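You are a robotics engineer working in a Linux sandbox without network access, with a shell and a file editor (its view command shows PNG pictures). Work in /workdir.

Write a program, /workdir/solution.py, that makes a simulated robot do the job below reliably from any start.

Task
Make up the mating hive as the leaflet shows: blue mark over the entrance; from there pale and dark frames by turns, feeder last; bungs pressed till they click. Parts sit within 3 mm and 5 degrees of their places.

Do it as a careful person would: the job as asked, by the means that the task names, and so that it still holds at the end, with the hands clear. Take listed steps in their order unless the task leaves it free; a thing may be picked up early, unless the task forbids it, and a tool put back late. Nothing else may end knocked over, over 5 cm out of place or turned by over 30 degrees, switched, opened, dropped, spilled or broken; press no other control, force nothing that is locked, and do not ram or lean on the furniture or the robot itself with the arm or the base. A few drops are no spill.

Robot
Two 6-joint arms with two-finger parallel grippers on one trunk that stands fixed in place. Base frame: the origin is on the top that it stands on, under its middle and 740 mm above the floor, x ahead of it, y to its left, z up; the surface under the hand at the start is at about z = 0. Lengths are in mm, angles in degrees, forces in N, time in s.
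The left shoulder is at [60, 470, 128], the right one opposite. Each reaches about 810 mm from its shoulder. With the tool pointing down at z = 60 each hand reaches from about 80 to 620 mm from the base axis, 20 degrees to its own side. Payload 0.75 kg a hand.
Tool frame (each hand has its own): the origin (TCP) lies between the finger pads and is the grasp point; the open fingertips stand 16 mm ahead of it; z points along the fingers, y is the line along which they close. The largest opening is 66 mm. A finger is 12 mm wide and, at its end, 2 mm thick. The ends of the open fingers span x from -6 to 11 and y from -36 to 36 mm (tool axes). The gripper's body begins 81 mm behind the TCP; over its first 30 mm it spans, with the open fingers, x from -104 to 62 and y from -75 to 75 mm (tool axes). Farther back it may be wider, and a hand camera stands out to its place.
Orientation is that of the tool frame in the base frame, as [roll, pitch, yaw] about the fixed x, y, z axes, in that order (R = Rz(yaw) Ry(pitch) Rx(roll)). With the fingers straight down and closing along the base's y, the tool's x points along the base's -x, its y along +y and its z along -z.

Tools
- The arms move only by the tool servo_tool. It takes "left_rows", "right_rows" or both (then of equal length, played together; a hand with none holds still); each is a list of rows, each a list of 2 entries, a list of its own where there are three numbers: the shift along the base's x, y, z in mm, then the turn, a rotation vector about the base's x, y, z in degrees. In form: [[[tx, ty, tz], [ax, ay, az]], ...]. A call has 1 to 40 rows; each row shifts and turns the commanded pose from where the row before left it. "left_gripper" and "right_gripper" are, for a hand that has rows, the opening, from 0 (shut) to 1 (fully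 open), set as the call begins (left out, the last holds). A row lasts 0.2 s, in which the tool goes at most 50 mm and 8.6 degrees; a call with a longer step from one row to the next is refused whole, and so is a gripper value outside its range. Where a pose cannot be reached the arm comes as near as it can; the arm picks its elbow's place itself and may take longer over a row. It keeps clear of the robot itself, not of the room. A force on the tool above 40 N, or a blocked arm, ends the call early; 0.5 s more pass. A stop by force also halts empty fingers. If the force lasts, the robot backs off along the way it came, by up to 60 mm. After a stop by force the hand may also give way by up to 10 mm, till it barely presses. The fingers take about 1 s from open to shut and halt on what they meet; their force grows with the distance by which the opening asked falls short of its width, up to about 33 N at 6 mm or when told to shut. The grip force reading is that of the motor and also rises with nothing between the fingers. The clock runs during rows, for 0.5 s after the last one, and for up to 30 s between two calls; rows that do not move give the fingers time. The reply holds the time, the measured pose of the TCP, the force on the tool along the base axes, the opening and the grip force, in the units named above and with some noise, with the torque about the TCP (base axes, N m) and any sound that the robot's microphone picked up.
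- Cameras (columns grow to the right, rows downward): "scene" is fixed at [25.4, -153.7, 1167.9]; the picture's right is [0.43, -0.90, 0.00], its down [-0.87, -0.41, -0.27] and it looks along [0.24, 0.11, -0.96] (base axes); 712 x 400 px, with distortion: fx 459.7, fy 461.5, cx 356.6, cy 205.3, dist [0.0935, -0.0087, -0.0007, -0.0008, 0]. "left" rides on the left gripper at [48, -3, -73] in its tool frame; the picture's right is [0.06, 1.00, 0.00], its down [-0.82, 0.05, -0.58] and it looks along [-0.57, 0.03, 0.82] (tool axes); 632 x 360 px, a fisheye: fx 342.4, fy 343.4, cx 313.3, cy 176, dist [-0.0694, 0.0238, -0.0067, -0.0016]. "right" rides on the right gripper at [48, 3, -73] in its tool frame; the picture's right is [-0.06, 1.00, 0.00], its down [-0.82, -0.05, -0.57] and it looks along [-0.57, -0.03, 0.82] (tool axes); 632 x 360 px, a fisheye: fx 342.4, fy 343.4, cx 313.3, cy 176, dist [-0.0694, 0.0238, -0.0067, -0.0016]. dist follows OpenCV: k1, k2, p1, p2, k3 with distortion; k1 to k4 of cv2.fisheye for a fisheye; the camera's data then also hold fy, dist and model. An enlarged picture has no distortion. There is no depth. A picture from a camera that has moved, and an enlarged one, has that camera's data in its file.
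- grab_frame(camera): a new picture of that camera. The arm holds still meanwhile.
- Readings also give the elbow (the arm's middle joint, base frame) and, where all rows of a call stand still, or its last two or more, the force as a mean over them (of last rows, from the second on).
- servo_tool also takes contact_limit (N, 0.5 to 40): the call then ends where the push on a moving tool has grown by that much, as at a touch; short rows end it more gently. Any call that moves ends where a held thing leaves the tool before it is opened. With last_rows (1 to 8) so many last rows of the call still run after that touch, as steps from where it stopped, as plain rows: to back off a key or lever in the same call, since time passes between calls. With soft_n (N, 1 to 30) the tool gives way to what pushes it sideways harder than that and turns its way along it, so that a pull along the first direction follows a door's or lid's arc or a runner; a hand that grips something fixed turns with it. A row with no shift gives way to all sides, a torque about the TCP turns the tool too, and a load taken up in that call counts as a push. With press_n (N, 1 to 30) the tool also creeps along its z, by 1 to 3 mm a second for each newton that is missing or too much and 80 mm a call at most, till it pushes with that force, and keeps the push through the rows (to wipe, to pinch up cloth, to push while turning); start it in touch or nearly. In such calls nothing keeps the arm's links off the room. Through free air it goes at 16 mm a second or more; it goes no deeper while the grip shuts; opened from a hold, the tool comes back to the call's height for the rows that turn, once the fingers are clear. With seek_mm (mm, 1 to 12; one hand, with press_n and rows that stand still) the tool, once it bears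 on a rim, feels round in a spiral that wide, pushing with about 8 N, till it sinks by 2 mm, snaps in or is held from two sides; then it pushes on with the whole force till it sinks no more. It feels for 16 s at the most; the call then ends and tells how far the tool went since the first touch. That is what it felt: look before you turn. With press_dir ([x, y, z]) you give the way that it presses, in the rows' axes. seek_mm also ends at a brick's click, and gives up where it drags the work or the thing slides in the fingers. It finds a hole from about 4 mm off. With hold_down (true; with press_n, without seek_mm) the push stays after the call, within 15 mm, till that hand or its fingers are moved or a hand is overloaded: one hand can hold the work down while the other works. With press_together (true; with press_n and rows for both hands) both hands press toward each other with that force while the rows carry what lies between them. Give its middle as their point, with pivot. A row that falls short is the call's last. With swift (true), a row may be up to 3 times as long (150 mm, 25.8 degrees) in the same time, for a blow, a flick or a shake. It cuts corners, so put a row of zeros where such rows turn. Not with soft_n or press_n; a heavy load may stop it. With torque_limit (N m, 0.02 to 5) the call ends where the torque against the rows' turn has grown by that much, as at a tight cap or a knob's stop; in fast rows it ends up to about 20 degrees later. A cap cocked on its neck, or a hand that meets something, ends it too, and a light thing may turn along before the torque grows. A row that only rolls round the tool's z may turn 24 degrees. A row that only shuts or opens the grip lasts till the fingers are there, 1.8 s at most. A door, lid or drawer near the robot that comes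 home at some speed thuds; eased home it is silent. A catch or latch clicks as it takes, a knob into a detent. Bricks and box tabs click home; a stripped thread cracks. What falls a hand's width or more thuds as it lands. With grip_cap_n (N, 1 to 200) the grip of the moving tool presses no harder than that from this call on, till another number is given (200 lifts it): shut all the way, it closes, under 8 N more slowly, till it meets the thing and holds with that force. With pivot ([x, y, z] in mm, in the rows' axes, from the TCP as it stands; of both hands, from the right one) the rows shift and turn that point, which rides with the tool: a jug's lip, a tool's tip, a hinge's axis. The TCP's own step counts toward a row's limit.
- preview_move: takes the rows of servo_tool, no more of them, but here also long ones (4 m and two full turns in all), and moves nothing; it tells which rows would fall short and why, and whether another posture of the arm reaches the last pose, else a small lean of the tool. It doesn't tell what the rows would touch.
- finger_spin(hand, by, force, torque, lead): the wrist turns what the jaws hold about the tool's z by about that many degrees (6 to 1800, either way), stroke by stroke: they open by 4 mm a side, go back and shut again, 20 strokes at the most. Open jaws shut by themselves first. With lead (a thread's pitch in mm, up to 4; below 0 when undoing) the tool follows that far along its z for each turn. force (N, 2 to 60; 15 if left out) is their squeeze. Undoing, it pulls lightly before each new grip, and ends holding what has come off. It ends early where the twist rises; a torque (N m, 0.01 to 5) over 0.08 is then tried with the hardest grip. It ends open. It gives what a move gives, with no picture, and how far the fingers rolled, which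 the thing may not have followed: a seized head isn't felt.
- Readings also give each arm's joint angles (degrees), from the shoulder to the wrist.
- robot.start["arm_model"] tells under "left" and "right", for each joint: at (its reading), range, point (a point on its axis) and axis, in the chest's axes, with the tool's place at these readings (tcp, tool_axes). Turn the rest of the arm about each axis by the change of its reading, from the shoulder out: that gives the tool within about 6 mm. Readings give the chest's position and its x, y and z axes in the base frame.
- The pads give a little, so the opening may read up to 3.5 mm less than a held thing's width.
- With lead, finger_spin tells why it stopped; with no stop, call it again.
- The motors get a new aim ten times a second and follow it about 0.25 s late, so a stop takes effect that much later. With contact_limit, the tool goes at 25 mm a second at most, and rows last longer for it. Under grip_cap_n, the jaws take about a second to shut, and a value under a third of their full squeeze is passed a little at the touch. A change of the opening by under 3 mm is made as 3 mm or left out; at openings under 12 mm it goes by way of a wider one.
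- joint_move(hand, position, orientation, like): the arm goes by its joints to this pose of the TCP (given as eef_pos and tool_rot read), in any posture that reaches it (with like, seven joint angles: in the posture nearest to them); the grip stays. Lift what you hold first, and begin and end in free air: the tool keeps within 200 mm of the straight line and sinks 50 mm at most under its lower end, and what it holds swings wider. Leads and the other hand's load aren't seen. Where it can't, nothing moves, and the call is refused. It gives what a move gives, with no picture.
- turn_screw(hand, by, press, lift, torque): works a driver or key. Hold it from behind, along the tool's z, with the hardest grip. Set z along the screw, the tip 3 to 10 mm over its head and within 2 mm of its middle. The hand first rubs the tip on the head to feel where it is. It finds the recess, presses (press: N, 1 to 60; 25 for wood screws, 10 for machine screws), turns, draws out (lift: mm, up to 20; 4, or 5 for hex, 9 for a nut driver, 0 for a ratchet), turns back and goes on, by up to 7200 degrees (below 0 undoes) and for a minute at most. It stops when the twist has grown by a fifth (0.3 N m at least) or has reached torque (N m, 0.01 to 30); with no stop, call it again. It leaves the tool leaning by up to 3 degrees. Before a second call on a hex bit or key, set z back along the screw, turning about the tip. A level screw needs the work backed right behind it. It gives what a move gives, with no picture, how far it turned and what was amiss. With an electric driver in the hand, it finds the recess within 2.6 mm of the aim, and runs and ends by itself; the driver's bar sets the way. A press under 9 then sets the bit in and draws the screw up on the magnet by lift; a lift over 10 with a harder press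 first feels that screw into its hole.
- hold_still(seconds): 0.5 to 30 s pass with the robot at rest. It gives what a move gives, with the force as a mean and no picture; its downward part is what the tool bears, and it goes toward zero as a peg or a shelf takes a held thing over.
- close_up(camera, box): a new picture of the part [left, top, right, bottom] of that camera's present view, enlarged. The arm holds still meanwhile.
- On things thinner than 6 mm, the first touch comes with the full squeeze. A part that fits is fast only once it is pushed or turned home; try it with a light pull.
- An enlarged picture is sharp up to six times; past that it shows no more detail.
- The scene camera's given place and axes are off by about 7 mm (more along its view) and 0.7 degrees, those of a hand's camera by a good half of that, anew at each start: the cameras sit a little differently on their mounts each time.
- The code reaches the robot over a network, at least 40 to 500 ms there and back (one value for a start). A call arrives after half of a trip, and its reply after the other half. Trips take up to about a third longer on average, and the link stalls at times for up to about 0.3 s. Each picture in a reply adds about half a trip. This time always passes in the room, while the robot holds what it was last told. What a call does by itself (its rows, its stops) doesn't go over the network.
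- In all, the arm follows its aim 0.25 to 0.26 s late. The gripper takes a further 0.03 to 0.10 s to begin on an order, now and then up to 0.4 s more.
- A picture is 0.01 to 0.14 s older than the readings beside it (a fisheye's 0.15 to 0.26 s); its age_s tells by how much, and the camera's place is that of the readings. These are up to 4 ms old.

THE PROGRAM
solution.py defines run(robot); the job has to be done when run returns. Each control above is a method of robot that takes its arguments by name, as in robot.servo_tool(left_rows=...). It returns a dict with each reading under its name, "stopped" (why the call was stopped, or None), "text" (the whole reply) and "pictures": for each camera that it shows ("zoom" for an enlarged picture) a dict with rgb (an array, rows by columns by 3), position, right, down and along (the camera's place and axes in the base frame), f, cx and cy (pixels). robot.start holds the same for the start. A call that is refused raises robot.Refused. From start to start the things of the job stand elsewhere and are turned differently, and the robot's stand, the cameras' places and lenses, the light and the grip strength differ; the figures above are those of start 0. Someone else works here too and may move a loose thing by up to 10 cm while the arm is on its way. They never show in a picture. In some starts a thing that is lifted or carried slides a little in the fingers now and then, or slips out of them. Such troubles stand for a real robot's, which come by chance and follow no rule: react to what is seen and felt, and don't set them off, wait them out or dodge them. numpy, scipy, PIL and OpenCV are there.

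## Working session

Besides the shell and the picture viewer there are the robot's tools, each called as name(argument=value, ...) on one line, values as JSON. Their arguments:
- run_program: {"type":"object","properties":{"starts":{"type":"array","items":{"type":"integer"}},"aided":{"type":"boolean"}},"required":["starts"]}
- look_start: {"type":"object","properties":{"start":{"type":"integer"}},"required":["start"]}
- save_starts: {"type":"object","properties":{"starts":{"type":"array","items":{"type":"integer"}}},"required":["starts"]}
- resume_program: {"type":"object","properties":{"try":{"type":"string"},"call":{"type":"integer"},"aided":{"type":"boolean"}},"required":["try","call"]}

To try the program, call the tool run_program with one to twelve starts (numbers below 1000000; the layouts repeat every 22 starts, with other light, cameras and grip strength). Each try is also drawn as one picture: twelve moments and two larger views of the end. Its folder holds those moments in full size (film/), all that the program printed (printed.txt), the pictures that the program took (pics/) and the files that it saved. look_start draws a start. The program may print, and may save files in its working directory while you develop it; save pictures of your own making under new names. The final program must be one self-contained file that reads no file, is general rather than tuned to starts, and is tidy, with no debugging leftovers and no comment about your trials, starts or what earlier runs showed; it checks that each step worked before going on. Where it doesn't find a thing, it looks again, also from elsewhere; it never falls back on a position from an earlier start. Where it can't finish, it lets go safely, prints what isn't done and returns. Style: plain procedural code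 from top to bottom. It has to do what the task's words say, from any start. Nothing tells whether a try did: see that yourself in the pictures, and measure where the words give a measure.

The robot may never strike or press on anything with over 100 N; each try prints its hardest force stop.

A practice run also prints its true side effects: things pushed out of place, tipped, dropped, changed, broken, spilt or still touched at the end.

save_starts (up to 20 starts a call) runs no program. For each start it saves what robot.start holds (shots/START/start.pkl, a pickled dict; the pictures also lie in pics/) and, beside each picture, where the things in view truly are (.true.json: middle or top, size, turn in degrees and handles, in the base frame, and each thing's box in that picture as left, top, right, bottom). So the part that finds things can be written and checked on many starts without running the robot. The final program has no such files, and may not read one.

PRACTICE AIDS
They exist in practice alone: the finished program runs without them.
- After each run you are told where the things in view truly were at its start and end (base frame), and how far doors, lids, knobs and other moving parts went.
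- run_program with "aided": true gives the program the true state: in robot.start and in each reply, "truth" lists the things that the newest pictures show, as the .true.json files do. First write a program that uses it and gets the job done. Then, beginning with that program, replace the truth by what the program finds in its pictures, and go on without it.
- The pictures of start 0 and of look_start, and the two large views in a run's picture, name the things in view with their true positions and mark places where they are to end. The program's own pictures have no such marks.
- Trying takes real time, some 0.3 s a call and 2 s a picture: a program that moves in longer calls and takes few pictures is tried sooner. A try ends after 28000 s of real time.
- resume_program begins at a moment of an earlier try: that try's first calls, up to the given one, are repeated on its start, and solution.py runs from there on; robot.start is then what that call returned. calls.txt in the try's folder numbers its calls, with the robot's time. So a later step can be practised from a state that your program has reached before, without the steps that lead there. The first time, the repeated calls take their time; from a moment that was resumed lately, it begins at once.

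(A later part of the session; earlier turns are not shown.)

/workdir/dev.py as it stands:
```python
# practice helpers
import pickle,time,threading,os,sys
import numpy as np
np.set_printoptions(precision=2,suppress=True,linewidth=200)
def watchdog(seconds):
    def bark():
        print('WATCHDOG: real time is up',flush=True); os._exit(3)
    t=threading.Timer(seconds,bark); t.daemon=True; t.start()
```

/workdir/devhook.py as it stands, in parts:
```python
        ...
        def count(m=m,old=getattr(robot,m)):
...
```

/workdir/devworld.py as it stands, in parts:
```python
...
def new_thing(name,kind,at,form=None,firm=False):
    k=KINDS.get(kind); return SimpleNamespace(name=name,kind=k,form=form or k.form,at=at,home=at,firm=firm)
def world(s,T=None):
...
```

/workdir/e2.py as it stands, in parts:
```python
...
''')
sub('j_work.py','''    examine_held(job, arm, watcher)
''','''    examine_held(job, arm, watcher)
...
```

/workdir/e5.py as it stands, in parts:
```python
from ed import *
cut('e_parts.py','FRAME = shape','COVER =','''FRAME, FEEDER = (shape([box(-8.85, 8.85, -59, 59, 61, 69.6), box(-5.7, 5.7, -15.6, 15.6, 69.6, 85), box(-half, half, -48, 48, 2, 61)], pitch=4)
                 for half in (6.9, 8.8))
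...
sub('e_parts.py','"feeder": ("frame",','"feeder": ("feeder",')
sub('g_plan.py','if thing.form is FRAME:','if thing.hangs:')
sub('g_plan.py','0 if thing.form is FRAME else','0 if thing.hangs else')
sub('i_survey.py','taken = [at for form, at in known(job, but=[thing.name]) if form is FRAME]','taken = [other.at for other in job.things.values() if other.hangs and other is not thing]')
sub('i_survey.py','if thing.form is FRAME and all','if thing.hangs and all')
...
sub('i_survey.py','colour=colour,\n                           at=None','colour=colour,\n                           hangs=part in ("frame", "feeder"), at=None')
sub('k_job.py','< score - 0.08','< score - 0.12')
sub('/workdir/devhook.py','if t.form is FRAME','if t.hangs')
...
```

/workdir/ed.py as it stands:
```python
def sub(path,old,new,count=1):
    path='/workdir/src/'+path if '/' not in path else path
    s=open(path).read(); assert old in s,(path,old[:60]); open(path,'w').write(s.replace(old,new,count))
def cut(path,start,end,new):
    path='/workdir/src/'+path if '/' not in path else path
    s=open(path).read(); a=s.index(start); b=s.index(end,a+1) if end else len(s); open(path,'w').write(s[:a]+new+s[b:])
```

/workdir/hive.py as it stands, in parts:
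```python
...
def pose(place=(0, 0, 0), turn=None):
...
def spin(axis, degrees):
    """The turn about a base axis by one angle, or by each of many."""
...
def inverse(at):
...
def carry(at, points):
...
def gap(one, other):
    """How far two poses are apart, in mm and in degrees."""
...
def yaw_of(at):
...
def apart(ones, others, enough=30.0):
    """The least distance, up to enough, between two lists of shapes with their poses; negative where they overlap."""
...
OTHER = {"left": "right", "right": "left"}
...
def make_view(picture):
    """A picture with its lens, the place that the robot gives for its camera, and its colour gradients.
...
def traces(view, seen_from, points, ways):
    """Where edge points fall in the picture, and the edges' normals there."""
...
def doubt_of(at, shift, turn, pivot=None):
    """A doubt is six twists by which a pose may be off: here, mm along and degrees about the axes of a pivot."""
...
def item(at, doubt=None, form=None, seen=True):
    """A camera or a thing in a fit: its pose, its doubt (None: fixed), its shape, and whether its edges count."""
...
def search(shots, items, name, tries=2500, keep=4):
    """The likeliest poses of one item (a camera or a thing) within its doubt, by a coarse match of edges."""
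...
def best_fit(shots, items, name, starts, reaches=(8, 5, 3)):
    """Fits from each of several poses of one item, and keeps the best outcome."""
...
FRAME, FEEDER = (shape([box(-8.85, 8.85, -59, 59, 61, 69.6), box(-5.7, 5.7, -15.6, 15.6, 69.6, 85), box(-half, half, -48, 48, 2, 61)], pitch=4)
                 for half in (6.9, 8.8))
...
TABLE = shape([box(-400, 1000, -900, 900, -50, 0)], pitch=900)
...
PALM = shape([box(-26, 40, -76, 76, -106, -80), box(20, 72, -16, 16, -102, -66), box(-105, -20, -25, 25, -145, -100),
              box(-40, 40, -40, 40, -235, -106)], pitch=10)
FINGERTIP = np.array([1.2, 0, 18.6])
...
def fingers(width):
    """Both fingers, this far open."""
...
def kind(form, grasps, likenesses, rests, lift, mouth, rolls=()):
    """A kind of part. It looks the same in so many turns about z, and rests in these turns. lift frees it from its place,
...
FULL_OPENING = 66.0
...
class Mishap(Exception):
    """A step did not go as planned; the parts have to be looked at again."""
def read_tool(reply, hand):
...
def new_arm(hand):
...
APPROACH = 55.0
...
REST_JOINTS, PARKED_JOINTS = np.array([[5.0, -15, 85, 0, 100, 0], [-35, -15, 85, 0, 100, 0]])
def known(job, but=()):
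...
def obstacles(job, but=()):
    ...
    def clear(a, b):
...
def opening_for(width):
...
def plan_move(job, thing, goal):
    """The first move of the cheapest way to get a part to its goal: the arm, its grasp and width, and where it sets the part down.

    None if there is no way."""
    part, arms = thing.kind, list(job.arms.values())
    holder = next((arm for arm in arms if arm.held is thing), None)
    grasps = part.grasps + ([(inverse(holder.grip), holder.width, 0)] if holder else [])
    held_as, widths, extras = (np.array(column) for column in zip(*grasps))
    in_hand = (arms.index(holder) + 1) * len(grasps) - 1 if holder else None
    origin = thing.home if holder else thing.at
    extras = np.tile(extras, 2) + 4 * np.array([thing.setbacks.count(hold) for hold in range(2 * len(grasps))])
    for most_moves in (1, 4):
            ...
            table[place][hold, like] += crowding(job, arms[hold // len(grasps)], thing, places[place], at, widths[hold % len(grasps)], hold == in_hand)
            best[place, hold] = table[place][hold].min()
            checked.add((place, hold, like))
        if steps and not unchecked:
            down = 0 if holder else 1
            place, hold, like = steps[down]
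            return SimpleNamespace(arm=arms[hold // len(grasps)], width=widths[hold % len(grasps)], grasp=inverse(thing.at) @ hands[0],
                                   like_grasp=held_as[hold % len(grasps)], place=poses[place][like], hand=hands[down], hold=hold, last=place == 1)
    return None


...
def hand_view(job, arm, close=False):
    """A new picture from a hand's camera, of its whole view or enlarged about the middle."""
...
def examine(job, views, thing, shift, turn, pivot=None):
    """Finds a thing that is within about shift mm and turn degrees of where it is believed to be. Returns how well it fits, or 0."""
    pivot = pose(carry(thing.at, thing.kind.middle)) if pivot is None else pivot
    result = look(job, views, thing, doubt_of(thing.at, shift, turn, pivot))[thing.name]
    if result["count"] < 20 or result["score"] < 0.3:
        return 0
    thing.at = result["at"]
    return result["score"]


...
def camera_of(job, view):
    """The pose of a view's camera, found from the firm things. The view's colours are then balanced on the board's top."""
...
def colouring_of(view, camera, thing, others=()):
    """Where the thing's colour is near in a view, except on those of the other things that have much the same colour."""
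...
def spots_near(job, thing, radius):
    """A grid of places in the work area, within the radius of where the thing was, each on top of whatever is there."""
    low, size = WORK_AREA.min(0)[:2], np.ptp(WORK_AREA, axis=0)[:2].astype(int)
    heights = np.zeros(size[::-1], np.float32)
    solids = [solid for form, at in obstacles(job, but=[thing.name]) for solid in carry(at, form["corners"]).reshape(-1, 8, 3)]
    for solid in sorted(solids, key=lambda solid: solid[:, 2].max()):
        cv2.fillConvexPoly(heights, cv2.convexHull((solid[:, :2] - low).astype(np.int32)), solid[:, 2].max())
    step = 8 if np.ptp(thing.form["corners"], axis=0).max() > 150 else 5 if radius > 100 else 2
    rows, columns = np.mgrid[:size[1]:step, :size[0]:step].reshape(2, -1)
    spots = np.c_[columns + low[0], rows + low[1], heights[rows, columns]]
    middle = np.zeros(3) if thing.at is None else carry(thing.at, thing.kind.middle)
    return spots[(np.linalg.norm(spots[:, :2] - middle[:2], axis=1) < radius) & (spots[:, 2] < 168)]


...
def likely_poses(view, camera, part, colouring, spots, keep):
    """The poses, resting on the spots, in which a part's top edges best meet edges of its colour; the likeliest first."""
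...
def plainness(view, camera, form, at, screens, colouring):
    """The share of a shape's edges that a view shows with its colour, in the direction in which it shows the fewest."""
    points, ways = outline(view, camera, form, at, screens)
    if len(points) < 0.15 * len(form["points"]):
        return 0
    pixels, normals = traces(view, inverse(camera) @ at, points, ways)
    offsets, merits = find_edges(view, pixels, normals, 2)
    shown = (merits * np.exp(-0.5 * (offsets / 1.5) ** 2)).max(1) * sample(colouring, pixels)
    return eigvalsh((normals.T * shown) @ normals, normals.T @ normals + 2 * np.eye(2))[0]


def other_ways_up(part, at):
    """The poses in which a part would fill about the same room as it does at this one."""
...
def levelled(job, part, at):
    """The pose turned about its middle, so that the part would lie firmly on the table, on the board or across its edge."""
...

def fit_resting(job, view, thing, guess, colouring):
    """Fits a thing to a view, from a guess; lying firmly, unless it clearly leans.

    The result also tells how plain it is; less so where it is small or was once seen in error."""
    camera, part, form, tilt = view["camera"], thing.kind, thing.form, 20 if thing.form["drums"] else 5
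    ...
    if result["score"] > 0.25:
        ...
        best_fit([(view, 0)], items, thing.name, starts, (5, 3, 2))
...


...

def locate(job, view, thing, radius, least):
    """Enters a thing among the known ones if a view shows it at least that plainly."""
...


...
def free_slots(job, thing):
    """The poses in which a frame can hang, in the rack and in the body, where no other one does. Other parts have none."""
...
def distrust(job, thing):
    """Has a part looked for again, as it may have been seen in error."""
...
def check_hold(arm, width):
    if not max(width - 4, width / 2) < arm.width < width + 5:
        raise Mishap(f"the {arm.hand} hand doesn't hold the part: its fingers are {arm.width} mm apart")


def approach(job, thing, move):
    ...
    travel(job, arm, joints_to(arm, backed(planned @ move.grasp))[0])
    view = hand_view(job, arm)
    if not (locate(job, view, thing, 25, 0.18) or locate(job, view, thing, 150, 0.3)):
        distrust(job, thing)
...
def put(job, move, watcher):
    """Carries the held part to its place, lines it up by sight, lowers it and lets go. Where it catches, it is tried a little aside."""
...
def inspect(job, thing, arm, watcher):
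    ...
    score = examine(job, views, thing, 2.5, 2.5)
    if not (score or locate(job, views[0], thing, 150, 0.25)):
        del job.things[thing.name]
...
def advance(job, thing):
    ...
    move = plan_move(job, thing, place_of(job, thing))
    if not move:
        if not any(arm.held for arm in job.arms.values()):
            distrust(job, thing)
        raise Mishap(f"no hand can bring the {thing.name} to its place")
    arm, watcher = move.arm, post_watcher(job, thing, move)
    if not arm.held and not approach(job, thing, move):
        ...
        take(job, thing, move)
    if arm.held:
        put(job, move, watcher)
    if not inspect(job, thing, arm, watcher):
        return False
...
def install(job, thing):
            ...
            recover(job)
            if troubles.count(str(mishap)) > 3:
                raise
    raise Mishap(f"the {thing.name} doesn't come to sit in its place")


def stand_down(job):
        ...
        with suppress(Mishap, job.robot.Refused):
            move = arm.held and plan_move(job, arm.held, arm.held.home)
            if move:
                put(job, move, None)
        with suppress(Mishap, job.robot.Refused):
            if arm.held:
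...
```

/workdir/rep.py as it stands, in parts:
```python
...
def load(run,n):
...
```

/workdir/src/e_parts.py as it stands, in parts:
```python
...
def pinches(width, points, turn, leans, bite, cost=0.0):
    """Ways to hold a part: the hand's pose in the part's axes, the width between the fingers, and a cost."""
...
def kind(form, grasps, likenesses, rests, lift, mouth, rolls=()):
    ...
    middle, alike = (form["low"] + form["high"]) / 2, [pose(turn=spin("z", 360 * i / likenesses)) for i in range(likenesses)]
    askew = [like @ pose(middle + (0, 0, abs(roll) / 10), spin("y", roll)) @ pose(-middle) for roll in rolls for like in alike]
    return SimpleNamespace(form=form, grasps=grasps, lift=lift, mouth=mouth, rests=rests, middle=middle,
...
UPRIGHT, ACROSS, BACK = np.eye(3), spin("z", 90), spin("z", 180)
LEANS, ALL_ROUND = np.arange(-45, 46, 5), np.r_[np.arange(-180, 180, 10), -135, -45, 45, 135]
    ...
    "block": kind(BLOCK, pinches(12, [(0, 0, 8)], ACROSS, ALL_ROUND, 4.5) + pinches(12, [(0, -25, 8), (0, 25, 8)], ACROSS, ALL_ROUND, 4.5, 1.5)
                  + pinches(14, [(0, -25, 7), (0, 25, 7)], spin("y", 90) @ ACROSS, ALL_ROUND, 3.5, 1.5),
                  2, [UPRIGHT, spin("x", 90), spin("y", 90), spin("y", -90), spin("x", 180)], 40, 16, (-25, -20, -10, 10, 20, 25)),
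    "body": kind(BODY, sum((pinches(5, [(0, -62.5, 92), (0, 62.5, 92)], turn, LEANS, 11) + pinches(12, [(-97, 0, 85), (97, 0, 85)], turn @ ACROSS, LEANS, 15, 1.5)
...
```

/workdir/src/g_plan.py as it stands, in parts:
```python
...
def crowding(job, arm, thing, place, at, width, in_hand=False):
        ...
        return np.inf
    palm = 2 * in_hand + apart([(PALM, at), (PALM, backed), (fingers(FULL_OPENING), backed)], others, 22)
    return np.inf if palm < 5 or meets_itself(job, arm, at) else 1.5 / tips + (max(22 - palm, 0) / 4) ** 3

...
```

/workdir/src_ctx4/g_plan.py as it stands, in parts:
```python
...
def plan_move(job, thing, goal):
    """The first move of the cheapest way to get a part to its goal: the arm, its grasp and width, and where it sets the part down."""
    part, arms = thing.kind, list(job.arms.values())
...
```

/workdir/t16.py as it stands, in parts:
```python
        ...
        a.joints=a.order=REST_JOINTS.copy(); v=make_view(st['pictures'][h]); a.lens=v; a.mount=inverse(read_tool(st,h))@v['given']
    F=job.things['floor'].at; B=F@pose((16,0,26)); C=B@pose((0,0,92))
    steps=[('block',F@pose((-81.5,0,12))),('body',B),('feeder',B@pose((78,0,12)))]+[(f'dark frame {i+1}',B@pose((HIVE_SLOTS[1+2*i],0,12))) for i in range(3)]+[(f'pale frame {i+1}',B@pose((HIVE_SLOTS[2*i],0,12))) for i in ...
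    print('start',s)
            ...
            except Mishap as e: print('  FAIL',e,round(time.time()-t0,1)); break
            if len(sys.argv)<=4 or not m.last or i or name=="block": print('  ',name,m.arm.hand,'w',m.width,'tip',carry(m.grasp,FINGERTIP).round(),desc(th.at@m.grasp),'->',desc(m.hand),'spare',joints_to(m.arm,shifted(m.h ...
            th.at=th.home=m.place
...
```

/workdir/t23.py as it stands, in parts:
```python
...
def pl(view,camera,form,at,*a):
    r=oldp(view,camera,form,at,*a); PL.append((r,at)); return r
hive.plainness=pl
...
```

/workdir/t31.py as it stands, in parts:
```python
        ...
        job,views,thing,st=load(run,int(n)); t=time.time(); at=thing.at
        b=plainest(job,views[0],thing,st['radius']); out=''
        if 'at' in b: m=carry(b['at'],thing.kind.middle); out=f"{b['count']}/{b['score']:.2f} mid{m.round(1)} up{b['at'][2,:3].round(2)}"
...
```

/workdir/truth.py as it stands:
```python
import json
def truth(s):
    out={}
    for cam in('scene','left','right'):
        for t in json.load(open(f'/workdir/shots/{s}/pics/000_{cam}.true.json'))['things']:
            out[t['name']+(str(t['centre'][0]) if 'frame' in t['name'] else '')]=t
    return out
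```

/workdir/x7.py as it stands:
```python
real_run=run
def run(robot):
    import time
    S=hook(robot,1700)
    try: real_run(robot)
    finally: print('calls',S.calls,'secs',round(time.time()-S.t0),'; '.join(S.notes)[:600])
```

```bash
cd /workdir && cat v/o1.txt; cat > e6.py <<'E'
from ed import *
sub('i_survey.py','in the direction in which it shows the fewest."""','in the directions in which it shows the fewest and the most."""')
sub('i_survey.py','''        return 0
    pixels, normals = traces(view, inverse(camera) @ at''','''        return 0, 0
    pixels, normals = traces(view, inverse(camera) @ at''')
sub('i_survey.py','normals.T @ normals + 2 * np.eye(2))[0]','normals.T @ normals + 2 * np.eye(2))')
cut('i_survey.py','def fit_resting','def locate','''def fit_resting(job, view, thing, guess):
    """Fits a thing to a view, from a guess; lying firmly, unless it clearly leans."""
    part, form, tilt = thing.kind, thing.form, 20 if thing.form["drums"] else 5
    items = {0: item(view["camera"]), **{name: item(other.at, None, other.form, False) for name, other in job.things.items()}}
    items[thing.name] = free = item(guess, doubt_of(guess, (5, 5, 3), (tilt, tilt, 3), pose(carry(guess, part.middle))), form)
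    best_fit([(view, 0)], items, thing.name, [guess] + search([(view, 0)], items, thing.name, 600, 1), (8, 5, 3, 2))
    if free["score"] < 0.25:
        return free
    starts = [levelled(job, part, at) for at in (free["at"], guess)]
    items[thing.name] = level = item(starts[0], doubt_of(starts[0], (4, 4, 2), (0.3, 0.3, 3), pose(carry(starts[0], part.middle))), form)
    best_fit([(view, 0)], items, thing.name, starts, (5, 3, 2))
    return level if level["score"] > free["score"] - 0.1 else free


def plainest(job, view, thing, radius):
    """The best fit of a resting thing to a view, within the radius of where it was, and how plain it is.

    It is plainer where it is expected, and less plain where it looks small or was once seen in error."""
    camera, part, screens = camera_of(job, view), thing.kind, known(job, but=[thing.name])
    colouring, unclaimed = colouring_of(view, camera, thing), colouring_of(view, camera, thing, job.things.values())
    expected = [] if thing.at is None else [thing.at]
    expected += [at for at in free_slots(job, thing) if thing.at is None or 3 < gap(at, thing.at)[0] < radius]

    def judged(guess):
        result = fit_resting(job, view, thing, guess)
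        middle = carry(result["at"], part.middle)
        as_expected = any(np.linalg.norm(middle - carry(at, part.middle)) < 9 for at in expected)
        fewest, most = plainness(view, camera, thing.form, result["at"], screens, colouring if as_expected else unclaimed)
        plain = (fewest + 0.35 * most * as_expected) / max(1, np.linalg.norm(middle - camera[:3, 3]) / view["f"]) ** 0.6
        plain *= 0.65 ** sum(np.linalg.norm(middle - place) < 20 for place in thing.false_places)
        return dict(result, plain=plain * (apart([(thing.form, result["at"])], screens + [(TABLE, np.eye(4))], 0) > -10))

    guesses = expected + likely_poses(view, camera, part, unclaimed, spots_near(job, thing, radius), 4)
    best = max(map(judged, guesses), key=lambda result: result["plain"], default={"plain": 0})
    if best["plain"] < 0.1:
        return best
    results = [best, *map(judged, other_ways_up(part, best["at"])[1:])]
    return max(results, key=lambda result: (result["score"] - 0.22) * result["count"] * (result["plain"] > 0.5 * best["plain"]))


''')
sub('i_survey.py','else 5 if radius > 100 else 2','else 5 if radius > 200 else 3')
sub('j_work.py','''    view = hand_view(job, arm)
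    if not (locate(job, view, thing, 25, 0.18) or locate(job, view, thing, 150, 0.3)):''','''    if not locate(job, hand_view(job, arm), thing, 130, 0.27):''')
sub('j_work.py','''f"the {arm.hand} hand doesn't hold the part: its fingers are {arm.width} mm apart"''','''f"the {arm.hand} hand doesn't hold the part"''')
sub('k_job.py','''    if not move:
        if not any(arm.held for arm in job.arms.values()):
            distrust(job, thing)
        raise Mishap(f"no hand can bring the {thing.name} to its place")
''','')
sub('k_job.py','locate(job, views[0], thing, 150, 0.25)','locate(job, views[0], thing, 130, 0.27)')
sub('k_job.py','''            if troubles.count(str(mishap)) > 3:
                raise
''','''            if troubles.count(str(mishap)) > 3:
                raise
            if troubles.count(str(mishap)) > 1 and thing.name in job.things and not any(arm.held for arm in job.arms.values()):
                distrust(job, thing)
''')
sub('k_job.py','''            move = arm.held and plan_move(job, arm.held, arm.held.home)
            if move:
                put(job, move, None)
''','''            if arm.held:
                put(job, plan_move(job, arm.held, arm.held.home), None)
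''')
sub('g_plan.py','''    return None
''','''    raise Mishap(f"no hand can bring the {thing.name} to its place")
''')
sub('g_plan.py','sets the part down.\n\n    None if there is no way."""','sets the part down."""')
sub('/workdir/t31.py',"st['radius']); out","130); out")
sub('/workdir/t23.py',"PL.append((r,at))","PL.append((r[0],at))")
E
python3 e6.py; python3 build.py; python3 undef.py hive.py | grep -v "unused local"; timeout 300 python3 t31.py 021_start4 021_start0 | sed 's/OLD.*NEW//'; python3 tab.py 4 | grep -i block
```

```text
1 board True 3 [ -4.5 -10.1   0. ] -1.0  rack dpdfpdp
   inner cover     True 1 true 0.52 false 0.13 [-1.  1.  1.] 3 
   roof            True 1 true 0.60 false 0.18 [-0. -0.  2.] 0 
   body            True 1 true 0.34 false 0.10 [-0.  1. -1.] 0 True
   entrance block  True 2 true 0.50 false 0.30 [-1. -0.  0.] 0 
   red bung        True 0 true 0.78 false 0.00 [-1.  0. -0.] 0 
   yellow bung     True 1 true 0.65 false 0.00 [-1. -1.  3.] 0 
4 board True 3 [-10.3   4.1   0. ] 0.5  rack dpdfpdp
   inner cover     True 1 true 0.65 false 0.13 [-1. -0.  0.] 0 
   roof            True 1 true 0.74 false 0.31 [-1. -1.  2.] 0 
   body            True 1 true 0.53 false 0.13 [-1. -0.  1.] 0 True
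   entrance block  False 2 true 0.46 false 0.23 False False 
   red bung        True 1 true 0.63 false 0.22 [-1. -0. -1.] 1 
   yellow bung     True 1 true 0.74 false 0.00 [ 0.  3. -6.] 0 
5 board True 2 [-15.3   1.    0. ] -0.8  rack dpdfpdp
   inner cover     False 2 true 0.00 false 0.22 False False 
   roof            True 1 true 0.62 false 0.32 [-0.  0.  1.] 0 
   body            True 1 true 0.35 false 0.07 [-2.  3.  2.] 0 True
   entrance block  True 3 true 0.46 false 0.12 [-2.  1.  1.] 180 
   red bung        False 1 true 0.00 false 0.27 False False 
   yellow bung     True 1 true 0.48 false 0.00 [-1.  3. -0.] 0 
12 board True 2 [-2.8 -6.5  0. ] -0.4  rack dpdfpdp
   inner cover     True 2 true 0.59 false 0.16 [-1.  1.  2.] 3 
   roof            True 1 true 0.53 false 0.53 [ 1. -3. -1.] 1 
   body            False 1 true 0.00 false 0.27 False False False
   entrance block  True 3 true 0.39 false 0.11 [-4.  4.  4.] 180 
   red bung        True 1 true 0.31 false 0.02 [-0.  1. -1.] 0 
   yellow bung     False 1 true 0.26 false 0.00 False False 
18 board True 3 [-4.6  3.4  0. ] 0.5  rack dpdfpdp
   inner cover     True 1 true 0.71 false 0.19 [-1. -0.  2.] 3 
   roof            True 1 true 0.68 false 0.24 [ 0. -1. -1.] 0 
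   body            True 1 true 0.51 false 0.16 [-1.  0.  1.] 0 True
   entrance block  True 2 true 0.43 false 0.17 [ 1.  2. -7.] 0 
   red bung        True 0 true 0.68 false 0.00 [-0.  2. -4.] 0 
   yellow bung     True 1 true 0.73 false 0.00 [ 1.  2. -3.] 99 
unused globals ['run']
21 entrance block 25  0.95 129/0.88 mid[238.1 128.3  15.5] up[ 0.08 -0.02  1.  ] 1.0
24 entrance block 25  0.79 69/0.81 mid[237.5 127.5  14.7] up[0. 0. 1.] 1.1
29 entrance block 25  0.92 87/0.88 mid[282.8 -45.6  27.6] up[ 0. -0.  1.] 1.3
32 entrance block 25  0.90 105/0.89 mid[282.8 -45.7  27.8] up[ 0. -0.  1.] 1.3
35 entrance block 25  0.86 59/0.91 mid[282.6 -31.7  28.4] up[ 0.03 -0.04  1.  ] 1.4
38 entrance block 25  0.91 68/0.92 mid[282.5 -46.3  28.4] up[-0. -0.  1.] 1.2
42 body 25  0.55 346/0.50 mid[392.8 129.4  59.9] up[0. 0. 1.] 1.2
47 feeder 25  0.65 142/0.74 mid[ 365.5 -221.    56.5] up[ 0. -0.  1.] 0.8
53 dark frame 1 25  0.70 90/0.59 mid[ 240.3 -221.9   56.6] up[-0.  0.  1.] 1.3
59 dark frame 2 25  0.82 132/0.60 mid[ 324.7 -221.1   56.8] up[0. 0. 1.] 1.2
65 dark frame 3 25  0.80 149/0.67 mid[ 450.1 -220.2   56.6] up[ 0. -0.  1.] 1.9
72 pale frame 1 25  0.43 154/0.66 mid[ 282.  -221.7   55.7] up[0. 0. 1.] 1.9
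78 pale frame 2 25  0.73 90/0.72 mid[ 408.4 -220.8   56. ] up[0. 0. 1.] 1.4
84 pale frame 3 25  0.78 156/0.66 mid[ 492.7 -220.3   55.6] up[0. 0. 1.] 1.9
90 inner cover 25  0.81 158/0.83 mid[394.2 341.7  27.9] up[0. 0. 1.] 0.9
95 yellow bung 25  1.00 46/0.84 mid[185.8 283.5  10.6] up[0. 0. 1.] 0.6
100 red bung 25  0.90 56/0.78 mid[212.3 386.2  19.7] up[-0.01 -0.03  1.  ] 0.6
105 roof 25  1.09 93/0.83 mid[ 354.7 -430.4   33.3] up[ 0. -0.  1.] 0.6
110 roof 25  0.76 93/0.82 mid[377.9 -46.9 167.7] up[-0.  0.  1.] 0.5
111 roof 150  0.76 93/0.82 mid[377.9 -46.9 167.7] up[-0.  0.  1.] 0.5
150 roof 25  0.01 113/0.20 mid[ 484.  -126.9   31.4] up[-0.  0.  1.] 0.2
151 roof 150  0.01 113/0.20 mid[ 484.  -126.9   31.4] up[-0.  0.  1.] 0.2
21 entrance block 25  1.07 145/0.88 mid[218.8 176.4  15.5] up[-0.   -0.14  0.99] 1.4
24 entrance block 25  0.93 112/0.87 mid[219.  175.9  16.2] up[ 0.   -0.14  0.99] 1.3
34 entrance block 25  0.92 78/0.91 mid[166.4 -47.3   8.8] up[0. 0. 1.] 1.3
39 body 25  0.58 316/0.53 mid[413.1 130.3  59.5] up[-0. -0.  1.] 1.2
44 feeder 25  0.61 130/0.69 mid[ 388.4 -220.8   56.8] up[0. 0. 1.] 0.8
50 dark frame 1 25  0.62 130/0.53 mid[ 261.2 -221.8   56.9] up[0. 0. 1.] 1.6
56 dark frame 2 25  0.77 90/0.62 mid[ 344.9 -220.5   57.7] up[ 0. -0.  1.] 1.3
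62 dark frame 3 25  0.57 147/0.57 mid[ 471.5 -220.4   55.5] up[0. 0. 1.] 1.7
68 pale frame 1 25  0.34 159/0.60 mid[ 303.3 -221.6   56. ] up[0. 0. 1.] 1.6
74 pale frame 1 25  0.12 197/0.45 mid[443.8 -48.4 145.1] up[-1.    0.    0.03] 1.4
75 pale frame 1 150  0.12 197/0.45 mid[443.8 -48.4 145.1] up[-1.    0.    0.03] 1.4
entrance block
```

```bash
cd /workdir && cat > e7.py <<'E'
from ed import *
sub('i_survey.py','''    return max(results, key=lambda result: (result["score"] - 0.22) * result["count"] * (result["plain"] > 0.5 * best["plain"]))''',
'''    way_up = max(results, key=lambda result: (result["score"] - 0.22) * result["count"] * (result["plain"] > 0.5 * best["plain"]))
    return dict(way_up, plain=best["plain"])''')
sub('/workdir/devworld.py',"at=at,home=at,firm=firm)","at=at,home=at,firm=firm,hangs=kind=='frame',setbacks=[],false_places=[])")
sub('/workdir/t16.py',"B=F@pose((16,0,26)); C=B@pose((0,0,92))","B=F@pose((16,0,26.5)); C=B@pose((0,0,93))")
sub('/workdir/t16.py',"(0,0,22)))]","(0,0,14.5)))]")
sub('/workdir/t16.py',"'' if m.last else","'palm',round(apart([(PALM,th.at@m.grasp)],obstacles(job,but=[name]),40)),round(apart([(PALM,m.hand)],obstacles(job,but=[name]),40)),'' if m.last else")
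E
python3 e7.py; python3 build.py; (timeout 500 python3 t23.py 1 4 5 12 18 > v/o1.txt 2>&1 &) ; timeout 560 python3 t16.py 0 1 2 3 4 5 6 7 8 9 10 11 12 13 14 15 16 17 18 19 2>&1 | cut -c1-200; grep -E "False F|block" v/o1.txt
```

```text
start 0
   block left w 12 tip [ 0. -1.  4.] lean 18@-18 camunder -> lean 10@-90 camunder spare 48.0 palm 40 21  0.1
start 1
   block left w 12 tip [0. 1. 4.] lean 18@29 camunder -> lean 10@-90 camunder spare 48.0 palm 32 21  0.2
   small bung left w 24 tip [-2. -0. 14.] lean 45@20 camunder -> lean 45@-150 camtop spare 117.0 palm 18 18 (array([284., 235.,  20.]), array([-1., -1.,  0.])) 1.6
   small bung left w 24 tip [-3.  0. 13.] lean 45@30 camtop -> lean 45@-90 camunder spare 94.0 palm 26 18  0.1
start 2
   block left w 12 tip [ 1. -0.  6.] lean 20@-1 camtop -> lean 0@0 camtop spare 15.0 palm 34 39  0.6
start 3
   block left w 12 tip [1. 1. 5.] lean 14@5 camtop -> lean 10@-90 camtop spare 50.0 palm 17 23  0.4
   body left w 5 tip [  0. -62.  81.] lean 0@0 camtop -> lean 0@0 camtop spare 130.0 palm 40 40 (array([355., 190.,   9.]), array([0., 0., 1.])) 0.3
   body left w 5 tip [ 3. 63. 81.] lean 15@120 camtop -> lean 15@-0 camtop spare 27.0 palm 40 40  0.0
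start 4
   block left w 12 tip [ 1. -0.  6.] lean 20@-0 camtop -> lean 0@0 camtop spare 15.0 palm 23 39  0.7
start 5
   block left w 12 tip [-1.  1.  5.] lean 14@-17 camunder -> lean 10@-90 camunder spare 48.0 palm 17 21  0.2
   big bung left w 32 tip [ 4. -0. 17.] lean 7@-179 camtop -> lean 10@120 camtop spare 122.0 palm 25 30 (array([480., 341.,  24.]), array([-0.,  1.,  0.])) 2.7
   big bung left w 32 tip [-3.  0. 13.] lean 50@-60 camunder -> lean 40@-60 camtop spare 5.0 palm 22 29  0.2
start 6
   block left w 12 tip [ 1. -0.  6.] lean 20@-0 camtop -> lean 0@0 camtop spare 15.0 palm 23 39  0.7
start 7
   block left w 12 tip [-0. -0.  4.] lean 0@0 camtop -> lean 0@0 camtop spare 58.0 palm 24 40  0.0
start 8
   block left w 12 tip [1. 0. 6.] lean 20@-0 camtop -> lean 0@0 camtop spare 58.0 palm 23 39  0.5
start 9
  FAIL no hand can bring the block to its place 2.3
start 10
   block left w 12 tip [1. 1. 5.] lean 14@22 camunder -> lean 10@-90 camunder spare 67.0 palm 18 21  0.4
start 11
   block left w 12 tip [0. 1. 4.] lean 10@-75 camunder -> lean 10@-90 camunder spare 48.0 palm 23 21  0.0
start 12
  FAIL no hand can bring the block to its place 0.7
start 13
   block left w 12 tip [-0. -1.  4.] lean 18@-19 camunder -> lean 10@-90 camunder spare 48.0 palm 40 21  0.1
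start 14
   block left w 12 tip [-1. -1.  5.] lean 14@28 camunder -> lean 10@-90 camunder spare 48.0 palm 16 21  0.6
start 15
   block left w 12 tip [-0. -1.  4.] lean 18@14 camunder -> lean 10@-90 camunder spare 48.0 palm 36 21  0.1
start 16
   block left w 12 tip [ 1. -0.  6.] lean 20@-0 camtop -> lean 0@0 camtop spare 15.0 palm 23 39  0.7
start 17
   block left w 12 tip [-1.  1.  5.] lean 14@-1 camunder -> lean 10@-90 camunder spare 48.0 palm 17 21  0.3
start 18
   block left w 12 tip [ 1. -1.  5.] lean 10@-67 camunder -> lean 10@-90 camunder spare 48.0 palm 16 21  0.1
start 19
   block left w 12 tip [0. 0. 4.] lean 0@0 camtop -> lean 0@0 camtop spare 77.0 palm 22 39  0.0
```

```bash
cd /workdir && tail -5 v/o1.txt; cat > t35.py <<'E'
from devworld import *
for s in range(20):
    W=world(s); b=W['block']; m=carry(b.at,b.kind.middle); o=[(n,round(apart([(b.form,b.at)],[(t.form,t.at)],80))) for n,t in W.items() if n not in('block','board')]
    print(s,m.round(),round(yaw_of(b.at)),b.at[2,:3].round(2),[x for x in o if x[1]<80],carry(inverse(W['body'].at),m).round() if 'body' in W else '')
E
python3 t35.py; python3 mont.py v/a.png 2 1.0 shots/9/pics/000_scene.png shots/12/pics/000_scene.png
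```

```text
   roof            True 1 true 0.68 false 0.24 [ 0. -1. -1.] 0 
   body            True 1 true 0.51 false 0.16 [-1.  0.  1.] 0 True
   entrance block  True 3 true 0.43 false 0.17 [ 1.  2. -7.] 0 
   red bung        True 0 true 0.68 false 0.00 [-0.  2. -4.] 0 
   yellow bung     True 1 true 0.73 false 0.00 [ 1.  2. -3.] 99 
0 [212. 174.  15.] 72 [ 0.   -0.14  0.99] [('body', 30), ('big bung', 46)] [-193.   49.    6.]
1 [222. 139.  15.] -61 [0.   0.14 0.99] [('body', 23)] [-183.   14.    6.]
2 [229. 189.  16.] -1 [0. 0. 1.] [('body', 66), ('small bung', 61)] [-176.   64.    7.]
3 [272. 176.  16.] -40 [0. 0. 1.] [('body', 29)] [159. -76.   7.]
4 [250. 125.  16.] 0 [0. 0. 1.] [('floor', 55), ('body', 46)] [-155.    0.    7.]
5 [235. 180.  16.] -152 [0. 0. 1.] [('body', 29)] [-170.   55.    7.]
6 [250. 125.  16.] 0 [0. 0. 1.] [('floor', 55), ('body', 46)] [-155.    0.    7.]
7 [218. 217.  16.] 154 [0. 0. 1.] [] [220. -19.   7.]
8 [250. 175.  16.] 0 [0. 0. 1.] [('floor', 55), ('body', 46)] [-155.    0.    7.]
9 [283. 126.  16.] -1 [0. 0. 1.] [('floor', 55), ('body', 12), ('big bung', 75)] [-122.    1.    7.]
10 [196. 163.  16.] -23 [0. 0. 1.] [('body', 42)] [175. -42.   7.]
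11 [234. 210.  16.] -165 [0. 0. 1.] [('body', 40), ('big bung', 60)] [-171.   85.    7.]
12 [194. 153.   6.] 3 [-1.  0.  0.] [('cover', 78), ('small bung', 55)] [-211.   28.   -3.]
13 [210. 153.  15.] 71 [ 0.   -0.14  0.99] [('body', 32), ('big bung', 67), ('small bung', 62)] [-195.   28.    6.]
14 [231. 144.  16.] 163 [0. 0. 1.] [('floor', 62), ('body', 48)] [-174.   19.    7.]
15 [213. 116.  15.] 104 [ 0.   -0.14  0.99] [('body', 29)] [-192.   -9.    6.]
16 [250. 125.  16.] 0 [0. 0. 1.] [('floor', 55), ('body', 46)] [-155.    0.    7.]
17 [246. 158.  16.] -136 [0. 0. 1.] [('body', 12), ('small bung', 51)] [-159.   33.    7.]
18 [212. 194.  15.] -55 [0.   0.14 0.99] [('body', 44), ('small bung', 39)] [-193.   69.    6.]
19 [184. 261.  16.] 80 [0. 0. 1.] [('body', 16), ('cover', 70), ('small bung', 43)] [-171.   86.    7.]
```

```bash
cd /workdir && grep -E "False F|block" v/o1.txt; cat > t36.py <<'E'
import dev,pickle,sys,time,hive
from devworld import *
class Rob:
    def preview_move(s,**k): return {'text':'ok'}
def desc(h):
    z=h[:3,2]; return f"lean {np.degrees(np.arccos(-z[2])):.0f}@{np.degrees(np.arctan2(z[1],z[0])):.0f} cam{'under' if h[2,0]<0 else 'top'}"
old=hive.crowding; L=[]
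def cr(job,arm,thing,place,at,width,in_hand=False):
    c=old(job,arm,thing,place,at,width,in_hand)
    others, bk = obstacles(job, but=[thing.name]) + [(thing.form, place)], at @ pose((0, 0, -APPROACH))
    L.append((place[:3,3].round(),arm.hand,desc(at),width,carry(inverse(place)@at,FINGERTIP).round(1),[round(apart([(fingers(round(opening_for(width))), at @ pose((0, 0, -back)))], others, 4),1) for back in (0, 12, 30)],[round(apart([x],others,22)) for x in [(PALM, at), (PALM, bk), (fingers(FULL_OPENING), bk)]],round(c,1)))
    return c
hive.crowding=cr
for s in map(int,sys.argv[1:]):
    job=SimpleNamespace(robot=Rob(),arms={h:new_arm(h) for h in OTHER},things=world(s)); L.clear()
    st=pickle.load(open(f'shots/{s}/start.pkl','rb'))
    for h,a in job.arms.items():
        a.joints=a.order=REST_JOINTS.copy(); v=make_view(st['pictures'][h]); a.lens=v; a.mount=inverse(read_tool(st,h))@v['given']
    th=job.things['block']
    try: m=plan_move(job,th,job.things['floor'].at@pose((-80.5,0,12))); print('ok',m.last)
    except Mishap as e: print(e)
    P=[l for l in L if np.allclose(l[0],th.at[:3,3].round())]; print(len(L),len(P),sum(np.isfinite(l[-1]) for l in L))
    for l in sorted(P,key=lambda l:-min(l[5]))[:8]: print(*l)
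    print('..')
    for l in [l for l in L if not np.allclose(l[0],th.at[:3,3].round())][:6]: print(*l)
E
timeout 200 python3 t36.py 9 12
```

```text
   entrance block  True 2 true 0.50 false 0.30 [-1. -0.  0.] 0 
   entrance block  True 2 true 0.46 false 0.23 [-2.  2. -1.] 72 
   inner cover     False 1 true 0.00 false 0.19 False False 
   entrance block  True 3 true 0.46 false 0.12 [-2.  1.  1.] 180 
   red bung        False 1 true 0.00 false 0.25 False False 
   body            False 1 true 0.00 false 0.27 False False False
   entrance block  False 3 true 0.39 false 0.11 False False 
   yellow bung     False 1 true 0.26 false 0.00 False False 
   entrance block  True 3 true 0.43 false 0.17 [ 1.  2. -7.] 0 
no hand can bring the block to its place
1032 1032 0
[283. 126.   9.] left lean 20@-1 camtop 12 [1.2 0.  5.7] [np.float64(1.1), 4, 4] [13, 22, 3] inf
[283. 126.   9.] left lean 20@-1 camtop 12 [ 1.2 25.   5.7] [np.float64(1.1), 4, 4] [12, 22, 3] inf
[283. 126.   9.] left lean 20@-1 camtop 12 [  1.2 -25.    5.7] [np.float64(1.1), 4, 4] [13, 22, 3] inf
[283. 126.   9.] left lean 20@-1 camtop 12 [1.2 0.  5.7] [np.float64(1.1), 4, 4] [13, 22, 3] inf
[283. 126.   9.] left lean 20@-1 camtop 12 [ 1.2 25.   5.7] [np.float64(1.1), 4, 4] [12, 22, 3] inf
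[283. 126.   9.] left lean 20@-1 camtop 12 [  1.2 -25.    5.7] [np.float64(1.1), 4, 4] [13, 22, 3] inf
[283. 126.   9.] left lean 25@-1 camtop 12 [1.5 0.  6.3] [np.float64(0.6), 4, 4] [17, 22, 9] inf
[283. 126.   9.] left lean 25@-1 camtop 12 [ 1.5 25.   6.3] [np.float64(0.6), 4, 4] [17, 22, 9] inf
..
no hand can bring the block to its place
166 166 0
[187. 153.   6.] left lean 30@93 camtop 14 [  3.  -23.3   7. ] [np.float64(0.4), np.float64(3.9), 4] [22, 22, 22] inf
[187. 153.   6.] left lean 30@93 camtop 14 [  3.  -23.3   7. ] [np.float64(0.4), np.float64(3.9), 4] [22, 22, 22] inf
[187. 153.   6.] left lean 30@93 camtop 14 [ 3.  26.7  7. ] [np.float64(0.4), 4, 4] [22, 22, 22] inf
[187. 153.   6.] left lean 30@93 camtop 14 [ 3.  26.7  7. ] [np.float64(0.4), 4, 4] [22, 22, 22] inf
[187. 153.   6.] left lean 30@-87 camunder 14 [ 3.  23.2  7. ] [np.float64(0.4), 4, 4] [22, 22, 22] inf
[187. 153.   6.] left lean 30@-87 camunder 14 [ 3.  23.2  7. ] [np.float64(0.4), 4, 4] [22, 22, 22] inf
[187. 153.   6.] right lean 30@93 camtop 14 [  3.  -23.3   7. ] [np.float64(0.4), np.float64(3.9), 4] [22, 22, 22] inf
[187. 153.   6.] right lean 30@93 camtop 14 [  3.  -23.3   7. ] [np.float64(0.4), np.float64(3.9), 4] [22, 22, 22] inf
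..
```

```bash
cd /workdir && cat > e8.py <<'E'
from ed import *
sub('e_parts.py','''+ pinches(14, [(0, -25, 7), (0, 25, 7)], spin("y", 90) @ ACROSS, ALL_ROUND, 3.5, 1.5),''','''+ pinches(14, [(0, -25, 7), (0, 25, 7)], spin("y", 90) @ ACROSS, ALL_ROUND, 1.5, 1.5),''')
sub('e_parts.py','abs(roll) / 10','abs(roll) / 7.5')
sub('e_parts.py','(-25, -20, -10, 10, 20, 25)','(-30, -25, -20, -15, -10, 10, 15, 20, 25, 30)')
sub('g_plan.py','''    palm = 2 * in_hand + apart([(PALM, at), (PALM, backed), (fingers(FULL_OPENING), backed)], others, 22)
    return np.inf if palm < 5 or''','''    palm = 2 * in_hand + min(apart([(PALM, at), (PALM, backed)], others, 22), 5 + apart([(fingers(FULL_OPENING), backed)], others, 17))
    return np.inf if palm < 7 or''')
E
python3 e8.py; python3 build.py; timeout 300 python3 t16.py 9 12 4 17 19 2>&1 | cut -c1-200
```

```text
start 9
   block left w 12 tip [2. 0. 8.] lean 30@-1 camtop -> lean 0@0 camtop spare 15.0 palm 22 39  1.2
start 12
   block left w 14 tip [ 1. 24.  7.] lean 30@-87 camunder -> lean 60@-120 camtop spare 100.0 palm 24 19 (array([161., 146.,  52.]), array([-1.,  1.,  0.])) 6.5
   block left w 12 tip [1. 3. 7.] lean 50@-10 camtop -> lean 40@-0 camunder spare 135.0 palm 40 24 (array([155., 150.,   0.]), array([0., 0., 1.])) 7.3
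   block left w 12 tip [0. 1. 4.] lean 10@-0 camunder -> lean 10@-90 camunder spare 48.0 palm 29 21  0.0
start 4
   block left w 12 tip [ 1. -0.  6.] lean 15@-0 camtop -> lean 0@0 camtop spare 15.0 palm 18 39  0.7
start 17
   block left w 12 tip [-1.  1.  6.] lean 18@10 camunder -> lean 10@-90 camunder spare 48.0 palm 22 21  0.2
start 19
   block left w 12 tip [0. 0. 4.] lean 0@0 camtop -> lean 0@0 camtop spare 77.0 palm 22 39  0.0
```

```bash
cd /workdir && sed -i 's/hook(robot,1700)/hook(robot,2100)/' x7.py && python3 build.py devhook.py x7.py && python3 undef.py solution.py | grep -v "unused local"
```

```text
undefined DEV in restore
unused globals ['resume']
```

run_program(starts=[9])

```text
start 9: the program ran to its end; ended at 707 s after 578 calls; force stops 0; side effects: none; picture: runs/022_start9/film.png
truly, at the start (base frame, mm): entrance block middle [283.0, 126.0, 16.0], turned -91.0 degrees; hive body middle [405.0, 125.0, 59.0], turned -90.0 degrees; pale wax frame middle [417.0, -225.0, 56.0], turned -90.0 degrees; dark comb frame middle [249.0, -225.0, 56.0], turned -90.0 degrees; pale wax frame middle [291.0, -225.0, 56.0], turned -90.0 degrees; dark comb frame middle [333.0, -225.0, 56.0], turned -90.0 degrees; pale wax frame middle [501.0, -225.0, 56.0], turned -90.0 degrees; dark comb frame middle [459.0, -225.0, 56.0], turned -90.0 degrees; frame feeder middle [375.0, -225.0, 56.0], turned -90.0 degrees; hive inner cover middle [471.0, 361.0, 23.0], turned 121.0 degrees; hive roof middle [477.0, -390.0, 32.0], turned 85.0 degrees; feed bung middle [265.0, 283.0, 20.0], turned 74.0 degrees; queen cell bung middle [201.0, 409.0, 11.0], turned 118.0 degrees; hive floor middle [374.0, -50.0, 28.0], turned -90.0 degrees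; hive work board middle [375.0, -50.0, 40.0], turned -90.0 degrees; hive leaflet middle [668.0, -72.0, 133.0], turned -91.0 degrees
truly, at the end (base frame, mm): entrance block middle [289.0, 126.0, 16.0], turned -88.0 degrees; hive body middle [405.0, 125.0, 59.0], turned -90.0 degrees; pale wax frame middle [417.0, -225.0, 56.0], turned -90.0 degrees; dark comb frame middle [249.0, -225.0, 56.0], turned -90.0 degrees; pale wax frame middle [291.0, -225.0, 56.0], turned -90.0 degrees; dark comb frame middle [333.0, -225.0, 56.0], turned -90.0 degrees; pale wax frame middle [501.0, -225.0, 56.0], turned -90.0 degrees; dark comb frame middle [459.0, -225.0, 56.0], turned -90.0 degrees; frame feeder middle [375.0, -225.0, 56.0], turned -90.0 degrees; hive inner cover middle [471.0, 361.0, 23.0], turned 121.0 degrees; hive roof middle [477.0, -390.0, 32.0], turned 85.0 degrees; feed bung middle [265.0, 283.0, 20.0], turned 74.0 degrees; queen cell bung middle [201.0, 409.0, 11.0], turned 118.0 degrees
Not done: entrance block, body, feeder, dark frame 1, dark frame 2, dark frame 3, pale frame 1, pale frame 2, pale frame 3, inner cover, yellow bung, red bung, roof (no hand can bring the entrance block to its place).
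calls 578 secs 532 entrance block: the left hand doesn't hold the part; entrance block: the left hand doesn't hold the part; entrance block: no hand can bring the entrance block to its place; entrance block: no hand can bring the entrance block to its place; entrance block: no hand can bring the entrance block to its place; entrance block: no hand can bring the entrance block to its place
```

run_program(starts=[1])

```text
start 1: the program ran to its end; ended at 1021 s after 668 calls; force stops 1, the hardest at 40 N; side effects: none; picture: runs/023_start1/film.png
truly, at the start (base frame, mm): entrance block middle [222.0, 139.0, 15.0], turned -151.0 degrees; hive body middle [405.0, 125.0, 59.0], turned -90.0 degrees; pale wax frame middle [417.0, -225.0, 56.0], turned -90.0 degrees; dark comb frame middle [249.0, -225.0, 56.0], turned -90.0 degrees; pale wax frame middle [291.0, -225.0, 56.0], turned -90.0 degrees; dark comb frame middle [333.0, -225.0, 56.0], turned -90.0 degrees; pale wax frame middle [501.0, -225.0, 56.0], turned -90.0 degrees; dark comb frame middle [459.0, -225.0, 56.0], turned -90.0 degrees; frame feeder middle [375.0, -225.0, 56.0], turned -90.0 degrees; hive inner cover middle [476.0, 323.0, 23.0], turned -159.0 degrees; hive roof middle [405.0, -405.0, 32.0], turned -90.0 degrees; feed bung middle [264.0, 319.0, 20.0], turned -38.0 degrees; queen cell bung middle [170.0, 266.0, 11.0], turned -70.0 degrees; hive floor middle [374.0, -50.0, 28.0], turned -90.0 degrees; hive work board middle [375.0, -50.0, 40.0], turned -90.0 degrees; hive leaflet middle [652.0, -78.0, 133.0], turned -89.0 degrees
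truly, at the end (base frame, mm): entrance block middle [294.0, -50.0, 28.0], turned 90.0 degrees; hive body middle [390.0, -50.0, 86.0], turned -90.0 degrees; hive inner cover middle [389.0, -50.0, 147.0], turned -90.0 degrees; hive roof middle [390.0, -51.0, 167.0], turned 90.0 degrees; feed bung middle [451.0, -51.0, 148.0], turned 17.0 degrees
calls 668 secs 1009 body: the left hand is held up; body: the left hand is held up; body x3; dark frame 3: the dark frame 3 has slid in the fingers; dark frame 3 x2; yellow bung x2; red bung: the left arm was stopped; red bung x2
```

```bash
cd /workdir; ls -d runs/02[2-9]*
```

```text
runs/022_start9
runs/023_start1
```

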